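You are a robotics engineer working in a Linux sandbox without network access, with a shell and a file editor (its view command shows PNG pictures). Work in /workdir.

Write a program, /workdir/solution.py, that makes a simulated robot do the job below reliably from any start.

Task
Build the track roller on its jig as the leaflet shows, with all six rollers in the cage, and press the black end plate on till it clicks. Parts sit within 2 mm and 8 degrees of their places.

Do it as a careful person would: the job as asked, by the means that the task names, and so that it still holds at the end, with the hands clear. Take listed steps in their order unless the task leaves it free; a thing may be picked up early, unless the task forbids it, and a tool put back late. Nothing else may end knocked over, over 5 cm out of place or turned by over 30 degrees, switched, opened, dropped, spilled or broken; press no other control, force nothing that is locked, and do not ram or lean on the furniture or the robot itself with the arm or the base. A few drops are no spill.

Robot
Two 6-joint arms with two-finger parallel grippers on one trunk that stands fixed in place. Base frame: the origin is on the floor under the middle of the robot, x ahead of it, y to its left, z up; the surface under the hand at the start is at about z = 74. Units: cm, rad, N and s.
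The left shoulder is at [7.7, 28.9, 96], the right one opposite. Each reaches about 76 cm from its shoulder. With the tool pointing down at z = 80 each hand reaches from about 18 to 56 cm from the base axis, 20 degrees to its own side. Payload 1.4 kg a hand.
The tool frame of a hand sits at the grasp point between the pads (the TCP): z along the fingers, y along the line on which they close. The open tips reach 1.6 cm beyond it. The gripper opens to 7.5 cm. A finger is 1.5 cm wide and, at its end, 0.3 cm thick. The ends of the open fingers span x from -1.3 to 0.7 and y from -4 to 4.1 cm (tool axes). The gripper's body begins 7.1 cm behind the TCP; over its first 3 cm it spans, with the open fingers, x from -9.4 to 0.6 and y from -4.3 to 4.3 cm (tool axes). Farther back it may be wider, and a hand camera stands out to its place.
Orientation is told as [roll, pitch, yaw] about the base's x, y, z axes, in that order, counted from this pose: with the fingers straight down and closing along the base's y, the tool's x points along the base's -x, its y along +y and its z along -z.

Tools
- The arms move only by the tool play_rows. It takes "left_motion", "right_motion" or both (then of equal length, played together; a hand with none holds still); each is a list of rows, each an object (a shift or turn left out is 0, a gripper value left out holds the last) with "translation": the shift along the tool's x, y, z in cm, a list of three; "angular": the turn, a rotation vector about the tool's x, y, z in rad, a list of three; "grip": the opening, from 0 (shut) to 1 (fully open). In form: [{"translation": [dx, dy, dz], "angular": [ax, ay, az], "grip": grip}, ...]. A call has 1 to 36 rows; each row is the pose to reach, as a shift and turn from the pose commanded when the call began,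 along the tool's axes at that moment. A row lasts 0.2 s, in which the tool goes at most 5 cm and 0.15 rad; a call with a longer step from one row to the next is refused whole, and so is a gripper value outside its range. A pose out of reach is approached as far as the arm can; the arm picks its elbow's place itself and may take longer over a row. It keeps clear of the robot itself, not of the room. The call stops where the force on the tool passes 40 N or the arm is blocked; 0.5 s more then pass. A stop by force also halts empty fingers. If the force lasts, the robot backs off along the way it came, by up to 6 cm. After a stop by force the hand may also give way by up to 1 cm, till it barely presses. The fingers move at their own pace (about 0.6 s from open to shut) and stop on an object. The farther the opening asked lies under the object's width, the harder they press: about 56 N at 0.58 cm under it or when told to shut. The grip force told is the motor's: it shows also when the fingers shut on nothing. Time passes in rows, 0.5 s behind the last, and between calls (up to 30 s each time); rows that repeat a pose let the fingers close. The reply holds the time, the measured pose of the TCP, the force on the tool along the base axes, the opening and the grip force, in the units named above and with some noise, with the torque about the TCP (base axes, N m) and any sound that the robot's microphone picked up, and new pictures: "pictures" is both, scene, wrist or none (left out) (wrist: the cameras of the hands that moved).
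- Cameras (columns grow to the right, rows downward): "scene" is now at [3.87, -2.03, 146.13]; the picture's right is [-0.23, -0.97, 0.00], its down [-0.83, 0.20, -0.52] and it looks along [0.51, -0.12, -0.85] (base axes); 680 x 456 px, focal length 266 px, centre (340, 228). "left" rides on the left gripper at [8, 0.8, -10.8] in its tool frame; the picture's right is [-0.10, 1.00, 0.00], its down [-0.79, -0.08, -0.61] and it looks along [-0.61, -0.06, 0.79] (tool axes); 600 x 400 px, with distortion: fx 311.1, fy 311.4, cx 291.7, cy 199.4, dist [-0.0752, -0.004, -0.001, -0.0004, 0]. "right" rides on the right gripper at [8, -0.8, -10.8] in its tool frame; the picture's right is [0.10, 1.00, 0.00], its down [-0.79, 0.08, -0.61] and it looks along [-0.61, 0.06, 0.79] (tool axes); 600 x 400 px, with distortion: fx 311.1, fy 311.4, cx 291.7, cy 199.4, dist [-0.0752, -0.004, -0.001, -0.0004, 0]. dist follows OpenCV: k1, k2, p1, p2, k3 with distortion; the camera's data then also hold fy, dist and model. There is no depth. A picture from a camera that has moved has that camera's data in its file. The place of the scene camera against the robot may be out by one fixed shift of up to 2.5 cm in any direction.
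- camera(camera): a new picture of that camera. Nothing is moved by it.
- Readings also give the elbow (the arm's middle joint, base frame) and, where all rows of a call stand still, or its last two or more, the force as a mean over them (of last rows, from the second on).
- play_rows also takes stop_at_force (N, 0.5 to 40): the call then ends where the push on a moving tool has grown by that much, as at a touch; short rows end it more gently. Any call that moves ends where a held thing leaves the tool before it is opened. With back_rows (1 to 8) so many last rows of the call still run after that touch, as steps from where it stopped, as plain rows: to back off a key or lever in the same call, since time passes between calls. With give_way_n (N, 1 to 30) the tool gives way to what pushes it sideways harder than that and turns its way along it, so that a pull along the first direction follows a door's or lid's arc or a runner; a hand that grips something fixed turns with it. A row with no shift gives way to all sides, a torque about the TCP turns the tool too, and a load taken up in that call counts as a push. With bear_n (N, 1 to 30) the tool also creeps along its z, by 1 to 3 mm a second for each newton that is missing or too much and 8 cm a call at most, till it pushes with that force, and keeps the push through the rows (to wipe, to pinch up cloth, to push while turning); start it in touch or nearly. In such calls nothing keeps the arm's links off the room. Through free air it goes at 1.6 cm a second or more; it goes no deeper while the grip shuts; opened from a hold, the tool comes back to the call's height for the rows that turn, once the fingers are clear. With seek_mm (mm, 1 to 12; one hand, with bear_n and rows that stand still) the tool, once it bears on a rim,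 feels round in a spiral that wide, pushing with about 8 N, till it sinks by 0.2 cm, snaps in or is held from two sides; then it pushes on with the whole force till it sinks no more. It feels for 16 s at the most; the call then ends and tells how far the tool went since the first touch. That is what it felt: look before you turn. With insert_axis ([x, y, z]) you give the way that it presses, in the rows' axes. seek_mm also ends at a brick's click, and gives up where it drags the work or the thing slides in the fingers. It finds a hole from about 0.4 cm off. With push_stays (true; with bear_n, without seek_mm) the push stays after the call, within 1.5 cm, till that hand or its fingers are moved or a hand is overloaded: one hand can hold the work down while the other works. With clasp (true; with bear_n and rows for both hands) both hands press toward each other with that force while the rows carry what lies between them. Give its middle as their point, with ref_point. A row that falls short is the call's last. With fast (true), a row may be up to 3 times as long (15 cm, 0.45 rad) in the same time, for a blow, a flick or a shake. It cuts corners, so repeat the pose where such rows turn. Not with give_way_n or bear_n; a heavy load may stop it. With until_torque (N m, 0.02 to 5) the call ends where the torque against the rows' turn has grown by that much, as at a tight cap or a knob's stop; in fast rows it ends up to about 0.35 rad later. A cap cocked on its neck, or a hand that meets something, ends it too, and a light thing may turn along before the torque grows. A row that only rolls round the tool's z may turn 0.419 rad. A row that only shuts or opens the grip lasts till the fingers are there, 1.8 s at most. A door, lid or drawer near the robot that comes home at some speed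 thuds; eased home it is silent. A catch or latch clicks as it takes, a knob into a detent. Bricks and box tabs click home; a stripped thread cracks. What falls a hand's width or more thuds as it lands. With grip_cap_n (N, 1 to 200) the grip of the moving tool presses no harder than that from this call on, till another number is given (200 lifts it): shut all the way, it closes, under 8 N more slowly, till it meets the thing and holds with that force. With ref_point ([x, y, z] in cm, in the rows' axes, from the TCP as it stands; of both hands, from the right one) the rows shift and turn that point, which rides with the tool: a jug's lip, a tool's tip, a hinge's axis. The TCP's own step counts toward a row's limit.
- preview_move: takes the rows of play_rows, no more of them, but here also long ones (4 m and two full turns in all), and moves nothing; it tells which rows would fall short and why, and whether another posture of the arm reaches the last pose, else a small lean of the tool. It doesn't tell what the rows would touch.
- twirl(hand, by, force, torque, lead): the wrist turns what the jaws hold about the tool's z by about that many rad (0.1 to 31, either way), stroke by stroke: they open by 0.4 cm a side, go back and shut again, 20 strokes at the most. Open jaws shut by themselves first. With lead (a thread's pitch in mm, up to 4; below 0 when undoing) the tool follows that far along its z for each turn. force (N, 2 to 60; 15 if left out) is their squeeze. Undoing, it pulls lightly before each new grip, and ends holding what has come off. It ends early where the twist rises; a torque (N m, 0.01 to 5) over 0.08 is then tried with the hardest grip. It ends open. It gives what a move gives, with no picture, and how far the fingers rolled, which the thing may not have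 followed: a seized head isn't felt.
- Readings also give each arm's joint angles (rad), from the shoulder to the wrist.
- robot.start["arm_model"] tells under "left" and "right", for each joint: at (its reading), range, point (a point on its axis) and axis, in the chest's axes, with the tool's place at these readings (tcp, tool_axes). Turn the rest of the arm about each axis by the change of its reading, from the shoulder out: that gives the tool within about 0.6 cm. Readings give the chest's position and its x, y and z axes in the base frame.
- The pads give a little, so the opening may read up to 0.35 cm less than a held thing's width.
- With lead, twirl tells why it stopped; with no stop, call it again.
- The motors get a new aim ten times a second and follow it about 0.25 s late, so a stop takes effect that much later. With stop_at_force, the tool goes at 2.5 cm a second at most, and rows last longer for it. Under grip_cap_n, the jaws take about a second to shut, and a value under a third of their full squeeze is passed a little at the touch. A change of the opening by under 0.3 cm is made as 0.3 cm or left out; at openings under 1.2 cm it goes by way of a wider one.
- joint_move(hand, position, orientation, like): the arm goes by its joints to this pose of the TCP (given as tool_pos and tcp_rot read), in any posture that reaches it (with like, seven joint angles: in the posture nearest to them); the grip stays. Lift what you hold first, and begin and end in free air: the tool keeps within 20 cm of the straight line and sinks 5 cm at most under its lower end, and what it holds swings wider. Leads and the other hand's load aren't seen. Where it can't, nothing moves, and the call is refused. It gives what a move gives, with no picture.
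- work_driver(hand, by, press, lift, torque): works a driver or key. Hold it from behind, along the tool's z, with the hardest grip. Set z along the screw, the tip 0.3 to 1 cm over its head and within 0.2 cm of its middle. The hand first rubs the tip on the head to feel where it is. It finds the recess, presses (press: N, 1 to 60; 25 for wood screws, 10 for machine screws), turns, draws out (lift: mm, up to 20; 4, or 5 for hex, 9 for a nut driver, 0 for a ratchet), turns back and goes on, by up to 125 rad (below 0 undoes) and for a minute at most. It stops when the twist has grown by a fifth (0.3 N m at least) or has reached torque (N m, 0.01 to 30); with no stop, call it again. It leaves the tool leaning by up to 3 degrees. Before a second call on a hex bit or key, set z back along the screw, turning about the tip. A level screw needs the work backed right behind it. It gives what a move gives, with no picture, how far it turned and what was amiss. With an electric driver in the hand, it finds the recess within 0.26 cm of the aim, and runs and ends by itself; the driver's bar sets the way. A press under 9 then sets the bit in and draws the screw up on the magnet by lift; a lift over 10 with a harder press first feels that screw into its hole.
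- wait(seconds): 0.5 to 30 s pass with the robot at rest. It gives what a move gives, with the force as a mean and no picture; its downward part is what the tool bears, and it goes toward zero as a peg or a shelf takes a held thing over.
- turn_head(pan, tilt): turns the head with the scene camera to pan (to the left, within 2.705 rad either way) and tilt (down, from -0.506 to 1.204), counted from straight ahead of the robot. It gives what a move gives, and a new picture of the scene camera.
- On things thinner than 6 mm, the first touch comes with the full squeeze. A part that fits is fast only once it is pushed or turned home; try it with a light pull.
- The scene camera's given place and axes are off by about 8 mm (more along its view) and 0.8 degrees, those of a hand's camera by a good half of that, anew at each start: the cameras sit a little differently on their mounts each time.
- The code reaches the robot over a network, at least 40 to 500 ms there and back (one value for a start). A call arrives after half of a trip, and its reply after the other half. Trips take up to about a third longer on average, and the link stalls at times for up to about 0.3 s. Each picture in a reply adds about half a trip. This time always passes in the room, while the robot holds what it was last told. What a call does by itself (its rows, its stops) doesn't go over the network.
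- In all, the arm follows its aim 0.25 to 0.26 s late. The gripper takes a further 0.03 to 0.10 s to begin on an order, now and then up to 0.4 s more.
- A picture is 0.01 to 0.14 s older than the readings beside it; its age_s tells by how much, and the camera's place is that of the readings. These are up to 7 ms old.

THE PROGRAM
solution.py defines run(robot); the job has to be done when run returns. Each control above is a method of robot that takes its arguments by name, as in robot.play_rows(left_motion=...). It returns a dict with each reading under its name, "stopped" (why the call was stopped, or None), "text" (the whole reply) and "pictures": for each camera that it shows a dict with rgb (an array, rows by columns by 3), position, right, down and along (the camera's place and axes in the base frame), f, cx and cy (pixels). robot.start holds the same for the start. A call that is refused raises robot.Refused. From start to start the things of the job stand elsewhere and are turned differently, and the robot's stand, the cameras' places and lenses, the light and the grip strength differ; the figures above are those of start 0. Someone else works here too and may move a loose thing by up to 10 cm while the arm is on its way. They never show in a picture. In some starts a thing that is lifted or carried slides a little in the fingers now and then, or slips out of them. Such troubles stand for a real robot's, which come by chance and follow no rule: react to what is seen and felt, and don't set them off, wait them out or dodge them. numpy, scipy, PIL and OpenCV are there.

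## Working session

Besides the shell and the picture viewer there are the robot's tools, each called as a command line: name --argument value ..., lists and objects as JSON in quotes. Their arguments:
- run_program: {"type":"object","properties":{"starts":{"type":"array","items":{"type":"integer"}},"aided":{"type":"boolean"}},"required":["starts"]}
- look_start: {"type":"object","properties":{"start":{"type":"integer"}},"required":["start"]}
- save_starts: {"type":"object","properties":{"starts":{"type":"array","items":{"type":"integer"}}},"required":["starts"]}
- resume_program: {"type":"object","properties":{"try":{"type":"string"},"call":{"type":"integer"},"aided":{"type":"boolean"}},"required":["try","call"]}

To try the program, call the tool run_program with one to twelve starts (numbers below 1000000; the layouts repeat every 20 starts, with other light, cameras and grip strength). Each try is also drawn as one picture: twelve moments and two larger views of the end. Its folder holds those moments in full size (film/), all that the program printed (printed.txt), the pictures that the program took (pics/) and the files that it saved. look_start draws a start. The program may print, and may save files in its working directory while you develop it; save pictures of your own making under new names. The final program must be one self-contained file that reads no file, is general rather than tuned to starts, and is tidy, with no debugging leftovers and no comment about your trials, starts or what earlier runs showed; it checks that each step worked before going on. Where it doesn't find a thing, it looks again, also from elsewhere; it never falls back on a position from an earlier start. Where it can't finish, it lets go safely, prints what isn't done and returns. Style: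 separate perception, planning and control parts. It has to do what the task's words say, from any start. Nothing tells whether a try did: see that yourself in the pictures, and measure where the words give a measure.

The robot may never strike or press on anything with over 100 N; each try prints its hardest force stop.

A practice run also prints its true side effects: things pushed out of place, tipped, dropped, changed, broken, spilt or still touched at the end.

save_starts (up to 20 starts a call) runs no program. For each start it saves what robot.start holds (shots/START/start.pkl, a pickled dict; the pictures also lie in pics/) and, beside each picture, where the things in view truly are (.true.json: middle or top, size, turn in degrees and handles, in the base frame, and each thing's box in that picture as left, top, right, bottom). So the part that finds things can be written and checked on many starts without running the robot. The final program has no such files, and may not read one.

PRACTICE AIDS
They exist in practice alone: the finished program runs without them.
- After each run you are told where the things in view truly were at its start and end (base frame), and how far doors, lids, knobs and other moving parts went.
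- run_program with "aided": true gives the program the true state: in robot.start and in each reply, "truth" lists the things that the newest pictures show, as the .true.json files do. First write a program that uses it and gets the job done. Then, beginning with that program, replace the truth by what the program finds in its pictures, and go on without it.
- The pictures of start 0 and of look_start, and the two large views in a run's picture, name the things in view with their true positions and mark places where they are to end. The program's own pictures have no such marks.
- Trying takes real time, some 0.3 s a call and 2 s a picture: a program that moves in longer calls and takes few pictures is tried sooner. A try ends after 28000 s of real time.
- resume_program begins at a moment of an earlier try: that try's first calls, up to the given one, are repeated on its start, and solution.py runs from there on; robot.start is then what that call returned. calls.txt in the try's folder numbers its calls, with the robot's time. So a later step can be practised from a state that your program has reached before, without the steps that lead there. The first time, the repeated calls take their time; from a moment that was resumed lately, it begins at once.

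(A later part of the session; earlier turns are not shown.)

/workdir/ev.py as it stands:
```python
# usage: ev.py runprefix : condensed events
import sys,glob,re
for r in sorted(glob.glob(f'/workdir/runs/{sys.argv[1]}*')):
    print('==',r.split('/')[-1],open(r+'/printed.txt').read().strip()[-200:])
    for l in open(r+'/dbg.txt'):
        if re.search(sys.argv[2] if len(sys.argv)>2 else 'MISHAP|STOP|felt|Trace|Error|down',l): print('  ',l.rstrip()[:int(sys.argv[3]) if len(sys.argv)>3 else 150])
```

run_program --starts '[240,241,245,246,249,255]' --aided true

```text
start 240: the program ran to its end; ended at 7635 s after 2632 calls; force stops 1, the hardest at 44 N; side effects: none; picture: runs/027_start240/film.png
truly, at the start (base frame, cm): flanged inner race middle [52.4, 16.5, 75.8], turned -125.0 degrees; brass cage middle [50.9, -0.3, 74.9], turned -179.0 degrees; steel tyre middle [56.6, -10.3, 75.2], turned 2.0 degrees; bearing roller middle [33.3, -2.2, 75.0], turned -107.0 degrees; bearing roller middle [56.3, 5.4, 75.0], turned 36.0 degrees; bearing roller middle [41.4, 8.9, 75.0], turned -5.0 degrees; bearing roller middle [26.9, -22.4, 75.0], turned -19.0 degrees; bearing roller middle [35.5, -10.6, 75.0], turned -127.0 degrees; black end plate middle [54.2, -20.5, 74.4], turned 48.0 degrees; roller block middle [42.3, -20.0, 74.6], turned -90.0 degrees; red hose plug middle [38.4, 41.9, 74.7], turned -180.0 degrees; green hose plug middle [33.9, 28.9, 74.7], turned -180.0 degrees; green steel type middle [44.9, -35.3, 77.0], turned -90.0 degrees; yellow hose plug middle [47.4, 39.9, 74.7], turned -180.0 degrees; purple steel type middle [49.7, -35.3, 77.0], turned -90.0 degrees; red steel type middle [44.9, -39.7, 77.0], turned 0.0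 degrees
truly, at the end (base frame, cm): flanged inner race middle [43.8, -6.5, 77.8], turned -37.0 degrees; brass cage middle [43.8, -6.4, 77.4], turned -161.0 degrees; steel tyre middle [43.8, -6.4, 77.7], turned -29.0 degrees; bearing roller middle [45.1, -7.6, 77.8], turned 95.0 degrees; bearing roller middle [45.4, -5.9, 77.8], turned 102.0 degrees; bearing roller middle [44.1, -4.8, 77.8], turned 58.0 degrees; bearing roller middle [42.2, -7.0, 77.8], turned -124.0 degrees; bearing roller middle [42.5, -5.4, 77.8], turned -91.0 degrees; bearing roller middle [43.5, -8.1, 77.8], turned 22.0 degrees; black end plate middle [43.8, -6.5, 79.3], turned 20.0 degrees; red hose plug middle [38.4, 41.9, 74.7], turned -180.0 degrees; red steel type middle [44.7, -39.7, 77.0], turned 3.0 degrees; green steel type middle [44.7, -35.3, 77.1], turned -88.0 degrees; green hose plug middle [33.9, 28.9, 74.7], turned -180.0 degrees; type block middle [47.0, -37.4, 75.1], turned -88.0 degrees; white steel type middle [49.5, -39.5, 77.0], turned -177.0 degrees
The track roller is built.

start 241: the program ran to its end; ended at 2714 s after 969 calls; force stops 0; side effects: none; picture: runs/027_start241/film.png
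truly, at the start (base frame, cm): flanged inner race middle [32.2, 5.3, 75.8], turned -36.0 degrees; brass cage middle [52.5, -11.0, 74.9], turned 32.0 degrees; steel tyre middle [47.8, 15.3, 75.2], turned -150.0 degrees; bearing roller middle [33.4, -10.2, 75.0], turned -81.0 degrees; bearing roller middle [41.2, 7.7, 75.0], turned -9.0 degrees; bearing roller middle [28.4, 15.5, 75.0], turned -64.0 degrees; bearing roller middle [50.3, -22.9, 75.0], turned -50.0 degrees; black end plate middle [29.9, -19.7, 74.4], turned -41.0 degrees; roller block middle [42.3, -15.0, 74.6], turned -90.0 degrees; green steel type middle [44.9, -30.3, 77.0], turned -90.0 degrees; red steel type middle [44.9, -34.7, 77.0], turned 0.0 degrees; purple steel type middle [49.7, -30.3, 77.0], turned -90.0 degrees; type block middle [47.3, -32.5, 75.1], turned -90.0 degrees; white steel type middle [49.7, -34.7, 77.0], turned -180.0 degrees; green hose plug middle [33.9, 33.9, 74.7], turned -180.0 degrees; blue hose plug middle [42.9, 31.4, 74.7], turned -180.0 degrees
truly, at the end (base frame, cm): flanged inner race middle [43.8, -1.5, 77.8], turned -56.0 degrees; steel tyre middle [43.9, -1.5, 77.7], turned 21.0 degrees; black end plate middle [43.8, -1.5, 79.3], turned -114.0 degrees; red hose plug middle [38.4, 46.9, 74.7], turned -180.0 degrees; green hose plug middle [33.9, 33.9, 74.7], turned -180.0 degrees; red steel type middle [44.9, -34.7, 77.0], turned 0.0 degrees; blue steel type middle [44.9, -61.3, 77.0], turned 0.0 degrees; green steel type middle [44.9, -30.3, 77.0], turned -90.0 degrees; yellow hose plug middle [47.4, 44.9, 74.7], turned -180.0 degrees; blue hose plug middle [42.9, 31.4, 74.7], turned -180.0 degrees; orange steel type middle [44.9, -65.7, 77.0], turned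 -90.0 degrees; white steel type middle [49.7, -34.7, 77.0], turned -180.0 degrees; type block middle [47.3, -32.5, 75.1], turned -90.0 degrees; yellow steel type middle [49.7, -61.3, 77.0], turned -90.0 degrees; type block middle [47.3, -63.5, 75.1], turned -90.0 degrees; purple steel type middle [49.7, -30.3, 77.0], turned -90.0 degrees
The track roller is built.

start 245: the program ran to its end; ended at 2042 s after 680 calls; force stops 0; side effects: none; picture: runs/027_start245/film.png
truly, at the start (base frame, cm): flanged inner race middle [29.8, 15.5, 75.8], turned 60.0 degrees; brass cage middle [51.2, 12.9, 74.9], turned 57.0 degrees; steel tyre middle [39.9, 27.2, 75.2], turned -58.0 degrees; bearing roller middle [26.6, -2.7, 75.0], turned 120.0 degrees; bearing roller middle [26.1, 7.1, 75.0], turned -175.0 degrees; bearing roller middle [59.1, -4.8, 75.0], turned 134.0 degrees; bearing roller middle [57.8, -10.6, 75.0], turned -77.0 degrees; bearing roller middle [50.5, -4.8, 75.0], turned -139.0 degrees; bearing roller middle [41.1, 17.6, 75.0], turned 157.0 degrees; black end plate middle [51.0, 2.3, 74.4], turned 7.0 degrees; green hose plug middle [33.9, 38.9, 74.7], turned -180.0 degrees; red steel type middle [44.9, -29.7, 77.0], turned 0.0 degrees; blue hose plug middle [42.9, 36.4, 74.7], turned -180.0 degrees; green steel type middle [44.9, -25.3, 77.0], turned -90.0 degrees; blue steel type middle [44.9, -56.3, 77.0], turned 0.0 degrees; white steel type middle [49.7, -29.7, 77.0], turned -180.0 degrees
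truly, at the end (base frame, cm): flanged inner race middle [42.0, -4.9, 75.9], turned -94.0 degrees; brass cage middle [51.2, 12.9, 74.9], turned 57.0 degrees; steel tyre middle [39.9, 27.2, 75.2], turned -58.0 degrees; bearing roller middle [26.6, -2.7, 75.0], turned 120.0 degrees; bearing roller middle [26.1, 7.1, 75.0], turned -175.0 degrees; bearing roller middle [59.1, -4.8, 75.0], turned 134.0 degrees; bearing roller middle [57.8, -10.6, 75.0], turned -77.0 degrees; bearing roller middle [50.5, -4.8, 75.0], turned -139.0 degrees; bearing roller middle [41.1, 17.6, 75.0], turned 157.0 degrees; black end plate middle [51.0, 2.3, 74.4], turned 7.0 degrees; green hose plug middle [33.9, 38.9, 74.7], turned -180.0 degrees; red hose plug middle [38.4, 51.9, 74.7], turned -180.0 degrees; blue steel type middle [44.9, -56.3, 77.0], turned 0.0 degrees; orange steel type middle [44.9, -60.7, 77.0], turned -90.0 degrees; blue hose plug middle [42.9, 36.4, 74.7], turned -180.0 degrees; yellow hose plug middle [47.4, 49.9, 74.7], turned -180.0 degrees
Not done: no inner race is to be found; not fitted: 1 x inner race, 1 x cage, 1 x tyre, 6 x roller, 1 x end plate.

start 246: the program ran to its end; ended at 1131 s after 396 calls; force stops 0; side effects: none; picture: runs/027_start246/film.png
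truly, at the start (base frame, cm): flanged inner race middle [34.2, 4.7, 75.8], turned -136.0 degrees; brass cage middle [19.9, 2.6, 74.9], turned 46.0 degrees; steel tyre middle [41.7, -15.4, 75.2], turned -160.0 degrees; bearing roller middle [40.6, -25.0, 75.0], turned -15.0 degrees; bearing roller middle [23.6, -37.0, 75.0], turned -79.0 degrees; bearing roller middle [41.4, 2.9, 75.0], turned -12.0 degrees; bearing roller middle [48.6, 1.1, 75.0], turned -42.0 degrees; bearing roller middle [21.7, -21.5, 75.0], turned 40.0 degrees; bearing roller middle [41.5, -34.1, 75.0], turned -81.0 degrees; black end plate middle [47.4, -23.7, 74.4], turned 98.0 degrees; green steel type middle [34.9, -40.3, 77.0], turned -90.0 degrees; roller block middle [32.3, -25.0, 74.6], turned -90.0 degrees; red hose plug middle [28.4, 36.9, 74.7], turned -180.0 degrees; red steel type middle [34.9, -44.7, 77.0], turned 0.0 degrees; purple steel type middle [39.7, -40.3, 77.0], turned -90.0 degrees; yellow hose plug middle [37.4, 34.9, 74.7], turned -180.0 degrees
truly, at the end (base frame, cm): flanged inner race middle [33.8, -11.5, 77.8], turned -126.0 degrees; brass cage middle [40.6, -8.5, 74.9], turned -172.0 degrees; steel tyre middle [41.7, -15.4, 75.2], turned -160.0 degrees; bearing roller middle [40.6, -25.0, 75.0], turned -15.0 degrees; bearing roller middle [23.6, -37.0, 75.0], turned -79.0 degrees; bearing roller middle [41.4, 2.9, 75.0], turned -12.0 degrees; bearing roller middle [48.6, 1.1, 75.0], turned -42.0 degrees; bearing roller middle [41.5, -34.1, 75.0], turned -81.0 degrees; black end plate middle [47.4, -23.7, 74.4], turned 98.0 degrees; red steel type middle [34.9, -44.7, 77.0], turned 0.0 degrees; green steel type middle [34.9, -40.3, 77.0], turned -90.0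 degrees; red hose plug middle [28.4, 36.9, 74.7], turned -180.0 degrees; white steel type middle [39.7, -44.7, 77.0], turned -180.0 degrees; type block middle [37.3, -42.5, 75.1], turned -90.0 degrees; purple steel type middle [39.7, -40.3, 77.0], turned -90.0 degrees; yellow hose plug middle [37.4, 34.9, 74.7], turned -180.0 degrees
Not done: the cage is no longer there; not fitted: 1 x cage, 1 x tyre, 6 x roller, 1 x end plate.

start 249: the program ran to its end; ended at 3350 s after 1167 calls; force stops 0; side effects: none; picture: runs/027_start249/film.png
truly, at the start (base frame, cm): flanged inner race middle [52.8, 0.4, 75.8], turned 128.0 degrees; brass cage middle [49.6, -15.6, 74.9], turned 103.0 degrees; steel tyre middle [38.5, 20.6, 75.2], turned -88.0 degrees; bearing roller middle [30.0, -3.4, 75.0], turned -131.0 degrees; bearing roller middle [29.8, -8.2, 75.0], turned 82.0 degrees; bearing roller middle [39.0, 11.6, 75.0], turned 146.0 degrees; bearing roller middle [42.9, 8.7, 75.0], turned 87.0 degrees; bearing roller middle [40.9, 5.1, 75.0], turned -150.0 degrees; bearing roller middle [24.2, -11.8, 75.0], turned -11.0 degrees; black end plate middle [24.1, -1.8, 74.4], turned -117.0 degrees; roller block middle [37.3, -15.0, 74.6], turned -90.0 degrees; green steel type middle [39.9, -30.3, 77.0], turned -90.0 degrees; blue hose plug middle [37.9, 31.4, 74.7], turned -180.0 degrees; green hose plug middle [28.9, 33.9, 74.7], turned -180.0 degrees; purple steel type middle [44.7, -30.3, 77.0], turned -90.0 degrees; red steel type middle [39.9, -34.7, 77.0], turned 0.0 degrees
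truly, at the end (base frame, cm): flanged inner race middle [38.8, -1.5, 77.8], turned -65.0 degrees; steel tyre middle [38.9, -1.5, 77.7], turned 47.0 degrees; bearing roller middle [38.9, 0.2, 77.8], turned -88.0 degrees; black end plate middle [38.8, -1.5, 79.3], turned -101.0 degrees; red hose plug middle [33.4, 46.9, 74.7], turned -180.0 degrees; green hose plug middle [28.9, 33.9, 74.7], turned -180.0 degrees; red steel type middle [39.9, -34.7, 77.0], turned 0.0 degrees; blue steel type middle [39.9, -61.3, 77.0], turned 0.0 degrees; green steel type middle [39.9, -30.3, 77.0], turned -90.0 degrees; yellow hose plug middle [42.4, 44.9, 74.7], turned -180.0 degrees; orange steel type middle [39.9, -65.7, 77.0], turned -90.0 degrees; white steel type middle [44.7, -34.7, 77.0], turned -180.0 degrees; blue hose plug middle [37.9, 31.4, 74.7], turned -180.0 degrees; type block middle [42.3, -32.5, 75.1], turned -90.0 degrees; yellow steel type middle [44.7, -61.3, 77.0], turned -90.0 degrees; type block middle [42.3, -63.5, 75.1], turned -90.0 degrees
The track roller is built.

start 255: the program ran to its end; ended at 6168 s after 1763 calls; force stops 0; side effects: none; picture: runs/027_start255/film.png
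truly, at the start (base frame, cm): flanged inner race middle [31.8, 4.1, 75.8], turned -149.0 degrees; brass cage middle [30.9, 35.7, 74.9], turned 47.0 degrees; steel tyre middle [46.5, 24.4, 75.2], turned 59.0 degrees; bearing roller middle [56.3, -3.5, 75.0], turned -5.0 degrees; bearing roller middle [32.6, -11.4, 75.0], turned -136.0 degrees; bearing roller middle [38.0, 1.7, 75.0], turned 34.0 degrees; bearing roller middle [51.6, 17.5, 75.0], turned 53.0 degrees; bearing roller middle [34.4, 11.1, 75.0], turned 114.0 degrees; bearing roller middle [55.2, 2.8, 75.0], turned -111.0 degrees; black end plate middle [54.4, 10.6, 74.4], turned -43.0 degrees; roller block middle [42.3, -5.0, 74.6], turned -90.0 degrees; green steel type middle [44.9, -20.3, 77.0], turned -90.0 degrees; red steel type middle [44.9, -24.7, 77.0], turned 0.0 degrees; purple steel type middle [49.7, -20.3, 77.0], turned -90.0 degrees; type block middle [47.3, -22.5, 75.1], turned -90.0 degrees; green hose plug middle [33.9, 43.9, 74.7], turned -180.0 degrees
truly, at the end (base frame, cm): flanged inner race middle [43.8, 8.6, 77.8], turned 177.0 degrees; brass cage middle [43.7, 8.6, 77.4], turned -146.0 degrees; steel tyre middle [43.7, 8.6, 77.7], turned 29.0 degrees; bearing roller middle [42.2, 9.3, 77.8], turned 4.0 degrees; bearing roller middle [45.1, 9.5, 77.8], turned 53.0 degrees; bearing roller middle [36.9, 0.6, 74.6], turned -45.0 degrees; bearing roller middle [42.3, 7.6, 77.8], turned 34.0 degrees; bearing roller middle [43.6, 10.3, 77.8], turned -58.0 degrees; bearing roller middle [43.8, 6.8, 77.8], turned 173.0 degrees; black end plate middle [54.4, 10.6, 74.4], turned -43.0 degrees; green hose plug middle [33.9, 43.9, 74.7], turned -180.0 degrees; red hose plug middle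 [38.4, 56.9, 74.7], turned -180.0 degrees; blue steel type middle [44.9, -51.3, 77.0], turned 0.0 degrees; blue hose plug middle [42.9, 41.4, 74.7], turned -180.0 degrees; orange steel type middle [44.9, -55.7, 77.0], turned -90.0 degrees; type block middle [47.3, -53.5, 75.1], turned -90.0 degrees
Not done: no roller is to be found; not fitted: 1 x roller, 1 x end plate.
```

```bash
cd /workdir && ls && wc -l src/*.py && python ev.py 027 'DROPPED|rummage|RESCUE|unload|MISHAP|STOP' 200 | head -150
```

```text
H.pkl
S.pkl
S17.pkl
a.png
al.pkl
b.png
bak
base.py
c.png
cal.pkl
dev.py
dev_data.py
dev_drop.py
e1.py
e2.py
e3.py
e4.py
e5.py
ed.py
ev.py
iv.pkl
lay.py
lib.py
mk.sh
mont.py
old
pics
replay.py
rl.pkl
runs
shots
show.py
solution.py
src
start0
t1.py
t10.py
t11.py
t12.py
t13.py
t14.py
t15.py
t16.py
t17.py
t18.py
t19.py
t2.py
t20.py
t21.py
t22.py
t23.py
t24.py
t25.py
t26.py
t27.py
t28.py
t29.py
t3.py
t30.py
t31.py
t32.py
t33.py
t34.py
t35.py
t36.py
t37.py
t38.py
t39.py
t4.py
t40.py
t41.py
t42.py
t43.py
t44.py
t45.py
t46.py
t47.py
t5.py
t6.py
t7.py
t8.py
t9.py
vis.py
x1.py
x2.py
x3.py
   192 src/a_geometry.py
   292 src/b_view.py
   201 src/c_jig.py
   172 src/d_parts.py
   311 src/e1_survey.py
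   144 src/e2_close.py
   140 src/e3_astray.py
   334 src/f_plan.py
   202 src/g_arm.py
   622 src/h_job.py
  2610 total
== 027_start240 The track roller is built.
   82 DROPPED inner race [-0.2 0.9 2.9]
   85 MISHAP test drop
   114 rummage inner race 0.26 [[0.26 [-0.0 6.6 2.2] 12.52]]
   130 rummage inner race 0.44 [[0.44 [0.0 6.6 2.3] 14.52]]
   130 MISHAP the fallen inner race is out of reach
   144 MISHAP the inner race is no longer there
   189 DROPPED cage [0.6 0.4 5.4]
   192 MISHAP test drop
   222 rummage cage 0.33 [[0.33 [4.0 4.7 1.5] 166.64]]
   239 rummage cage 0.43 [[0.43 [3.9 4.6 1.3] 164.27]]
   249 RESCUE cage right shut 4.40 [0.1 -1.3 0.9]
   254   unload 66.89 [30.0 -16.6 77.3]
   315 DROPPED tyre [-0.4 1.2 4.1]
   318 MISHAP test drop
   348 rummage tyre 0.30 [[0.30 [-0.5 1.0 4.1] 33.28]]
   366 rummage tyre 0.30 [[0.30 [-0.5 1.0 4.1] 33.94]]
   377 RESCUE tyre left shut 5.84 [0.0 0.4 0.5]
   382   unload 1.42 [26.5 9.5 75.3]
   430 DROPPED roller [-0.1 0.3 3.5]
   433 MISHAP test drop
   465 rummage roller 0.19 [[0.19 [-1.7 -0.3 5.0] 89.69] [0.11 [-1.1 -0.2 5.6] 83.41] [0.10 [-3.8 -4.0 1.9] 18.49]]
   483 rummage roller 0.20 [[0.20 [-1.5 -0.3 4.9] 88.43]]
   491 RESCUE roller right shut 2.00 [0.6 -0.3 -0.0]
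   496   unload 89.10 [33.7 10.9 74.8]
   680 rummage roller 0.31 [[0.31 [-2.5 -2.4 1.7] 6.43] [0.13 [-1.9 -2.7 1.9] 38.19] [0.12 [-3.5 -4.0 1.9] 7.51]]
   707 rummage roller 0.33 [[0.33 [-2.5 -2.3 1.7] 0.86]]
   723 STOPPED stopped in row 6 (right hand): the force on the tool passed its limit at 44 N (the readings are from after the stop); the commanded pose is now the measured one
   723 MISHAP the right arm was stopped: stopped in row 6 (right hand): the force on the tool passed its limit at 44 N (the readings are from after the stop); the commanded pose is now the measured one
   947 MISHAP the roller doesn't go in
   951   unload 1.04 [26.3 -8.0 75.1]
   1005 DROPPED roller [0.5 -0.3 3.5]
   1008 MISHAP test drop
   1039 rummage roller 0.22 [[0.22 [-2.6 -2.4 1.7] 0.92] [0.21 [-1.7 -0.4 4.6] 42.13] [0.10 [-2.0 -2.3 2.6] 59.80]]
   1060 rummage roller 0.16 [[0.16 [-1.8 -0.4 4.6] 51.14] [0.12 [-2.4 -2.1 3.4] 30.78]]
   1068 RESCUE roller right shut 1.00 [-0.6 -1.5 0.3]
   1073   unload 50.49 [30.5 -10.1 75.5]
   1174 MISHAP the roller doesn't go in
   1178   unload 0.47 [31.2 -9.6 75.0]
   1293 MISHAP the roller doesn't go in
   1297   unload 1.11 [32.8 11.2 75.0]
   1419 MISHAP the roller doesn't go in
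   1423   unload 1.57 [32.5 11.7 75.0]
   1536 MISHAP the roller doesn't go in
   1540   unload 0.48 [31.2 -9.5 74.9]
   1641 MISHAP the roller doesn't go in
   1645   unload 1.27 [31.3 -9.6 75.0]
   1734 MISHAP the roller doesn't go in
   1738   unload 1.28 [31.3 -9.6 74.9]
   1834 MISHAP the roller doesn't go in
   1838   unload 1.31 [31.2 -9.6 74.9]
   2261 rummage roller 0.21 [[0.21 [-2.7 -2.5 1.7] 1.58] [0.09 [-2.5 -1.8 1.9] 40.87] [0.08 [0.8 -1.3 5.3] 37.23]]
   2286 rummage roller 0.34 [[0.34 [-2.7 -2.5 1.7] 2.40]]
   2419 MISHAP the roller doesn't go in
   2423   unload 0.82 [31.1 -9.6 75.0]
   2503 DROPPED end plate [0.4 -1.5 3.9]
   2506 MISHAP test drop
   2539 rummage end plate 0.47 [[0.47 [-0.0 -7.0 0.8] 9.05]]
   2556 rummage end plate 0.59 [[0.59 [-0.0 -6.9 0.8] 10.16]]
   2565 RESCUE end plate right shut 5.08 [-1.1 0.1 1.3]
   2570   unload 0.26 [31.3 1.5 75.0]
== 027_start241 The track roller is built.
   108 DROPPED inner race [-1.1 -0.0 4.0]
   111 MISHAP test drop
   140 rummage inner race 0.33 [[0.33 [-6.0 -0.3 2.3] 10.88] [0.10 [0.1 -0.1 2.5] 0.32]]
   157 rummage inner race 0.47 [[0.47 [-6.0 -0.3 2.3] 11.68]]
   165 RESCUE inner race right shut 5.11 [0.2 0.9 1.8]
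   170   unload 0.89 [32.8 6.7 76.4]
   224 DROPPED cage [0.9 -0.1 5.1]
   227 MISHAP test drop
   256 rummage cage 0.23 [[0.23 [8.4 -1.3 0.9] 177.50]]
   273 rummage cage 0.52 [[0.52 [8.4 -1.3 0.9] 177.61]]
   282 RESCUE cage right shut 4.42 [-1.0 0.3 -1.1]
   287   unload 67.07 [26.0 0.8 81.1]
   350 DROPPED tyre [0.6 0.5 3.5]
   353 MISHAP test drop
   383 rummage tyre 0.28 [[0.28 [1.0 0.8 4.3] 34.83]]
   400 rummage tyre 0.28 [[0.28 [1.0 0.8 4.3] 36.05]]
   408 RESCUE tyre left shut 5.84 [0.3 -0.7 0.5]
   414   unload 5.70 [27.4 1.8 75.4]
   619 DROPPED roller [0.1 -0.7 2.4]
   622 MISHAP test drop
   653 rummage roller 0.13 [[0.13 [1.2 -1.3 4.5] 54.71] [0.10 [-3.8 -3.8 1.9] 22.65] [0.09 [0.4 -1.7 4.9] 73.43]]
   670 rummage roller 0.14 [[0.14 [1.2 -1.2 4.7] 43.99]]
   678 RESCUE roller right shut 1.08 [2.1 2.0 2.4]
   683   unload 43.47 [32.5 -8.7 75.4]
   750 DROPPED roller [1.0 0.7 2.3]
   753 MISHAP test drop
   776 DROPPED end plate [0.4 0.6 3.0]
   779 MISHAP test drop
   810 rummage end plate 0.07 [[0.07 [-0.2 0.1 5.0] 172.47] [0.06 [0.7 4.2 3.0] 60.61]]
   828 rummage end plate 0.08 []
   845 rummage end plate 0.16 [[0.16 [0.8 4.2 3.0] 57.79]]
   855 RESCUE end plate left shut 5.08 [0.4 -0.6 0.5]
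   861   unload 0.42 [35.9 16.2 74.8]
   880 STOPPED stopped in row 9 (left hand): the held thing left the tool; the commanded pose is now the measured one
   880 MISHAP the end plate left the fingers
   902 rummage end plate 0.60 [[0.60 [-6.3 16.6 0.4] 1.68]]
== 027_start245 Not done: no inner race is to be found; not fitted: 1 x inner race, 1 x cage, 1 x tyre, 6 x roller, 1 x end plate.
   80 DROPPED inner race [-0.4 -1.5 5.0]
   83 MISHAP test drop
   114 rummage inner race 0.21 [[0.21 [7.3 -1.3 2.0] 1.21] [0.11 [-0.1 0.1 2.5] 0.29]]
   394 MISHAP the left arm was stopped: out of reach
   402 MISHAP the left arm was stopped: out of reach
   406 MISHAP the left arm was stopped: out of reach
   412 MISHAP the left arm was stopped: out of reach
   418 MISHAP the left arm was stopped: out of reach
   670 rummage inner race 0.21 [[0.21 [7.3 -1.3 2.0] 2.61] [0.11 [-0.1 0.1 2.5] 0.40]]
== 027_start246 Not done: the cage is no longer there; not fitted: 1 x cage, 1 x tyre, 6 x roller, 1 x end plate.
   82 DROPPED inner race [0.3 0.2 3.1]
   85 MISHAP test drop
   115 rummage inner race 0.29 [[0.29 [1.4 0.3 4.9] 39.22] [0.18 [8.0 -4.0 1.9] 158.28]]
   131 rummage inner race 0.31 [[0.31 [1.3 0.3 4.8] 40.17]]
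   140 RESCUE inner race right shut 5.10 [-0.4 0.3 -0.0]
   145   unload 0.23 [31.2 4.7 76.9]
   193 DROPPED cage [1.3 0.9 4.7]
   196 MISHAP test drop
   226 rummage cage 0.33 [[0.33 [7.6 3.5 0.8] 178.93]]
   242 rummage cage 0.50 [[0.50 [7.4 3.4 2.3] 2.34]]
   253 MISHAP the fingers missed the cage
   306 MISHAP the cage is no longer there
   315 MISHAP the cage is no longer there
   326 MISHAP the cage is no longer there
   335 MISHAP the cage is no longer there
   345 MISHAP the cage is no longer there
   354 MISHAP the cage is no longer there
   363 MISHAP the cage is no longer there
   372 MISHAP the cage is no longer there
   385 MISHAP the cage is no longer there
   394 MISHAP the cage is no longer there
== 027_start249 The track roller is built.
   106 DROPPED inner race [-1.0 0.0 4.6]
   109 MISHAP test drop
   139 rummage inner race 0.07 [[0.07 [-0.1 -0.1 2.5] 0.47] [0.05 [-8.8 -1.6 1.6] 124.08]]
   162 rummage inner race 0.15 [[0.15 [-9.2 -1.2 1.5] 118.54]]
   171 RESCUE inner race right shut 5.07 [-0.0 -0.2 -0.7]
   177   unload 44.96 [51.8 14.4 77.2]
   231 DROPPED cage [-1.0 -1.1 4.3]
   234 MISHAP test drop
   265 rummage cage 0.09 [[0.09 [-3.7 -8.6 1.7] 20.48]]
   282 rummage cage 0.33 [[0.33 [-3.7 -8.5 1.7] 16.92]]
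   291 RESCUE cage left shut 4.42 [0.5 -0.3 -0.6]
   296   unload 0.31 [53.8 11.2 75.4]
   344 DROPPED tyre [0.3 -0.6 4.0]
   347 MISHAP test drop
   378 rummage tyre 0.27 [[0.27 [0.7 -1.0 4.2] 31.31]]
   396 rummage tyre 0.32 [[0.32 [0.6 -0.9 4.3] 30.43]]
   405 RESCUE tyre right shut 5.85 [0.4 -0.0 -0.7]
   410   unload 1.08 [51.8 -22.5 75.0]
   512 DROPPED roller [-0.9 -0.8 3.8]Exception ignored on flushing sys.stdout:
BrokenPipeError: [Errno 32] Broken pipe
```

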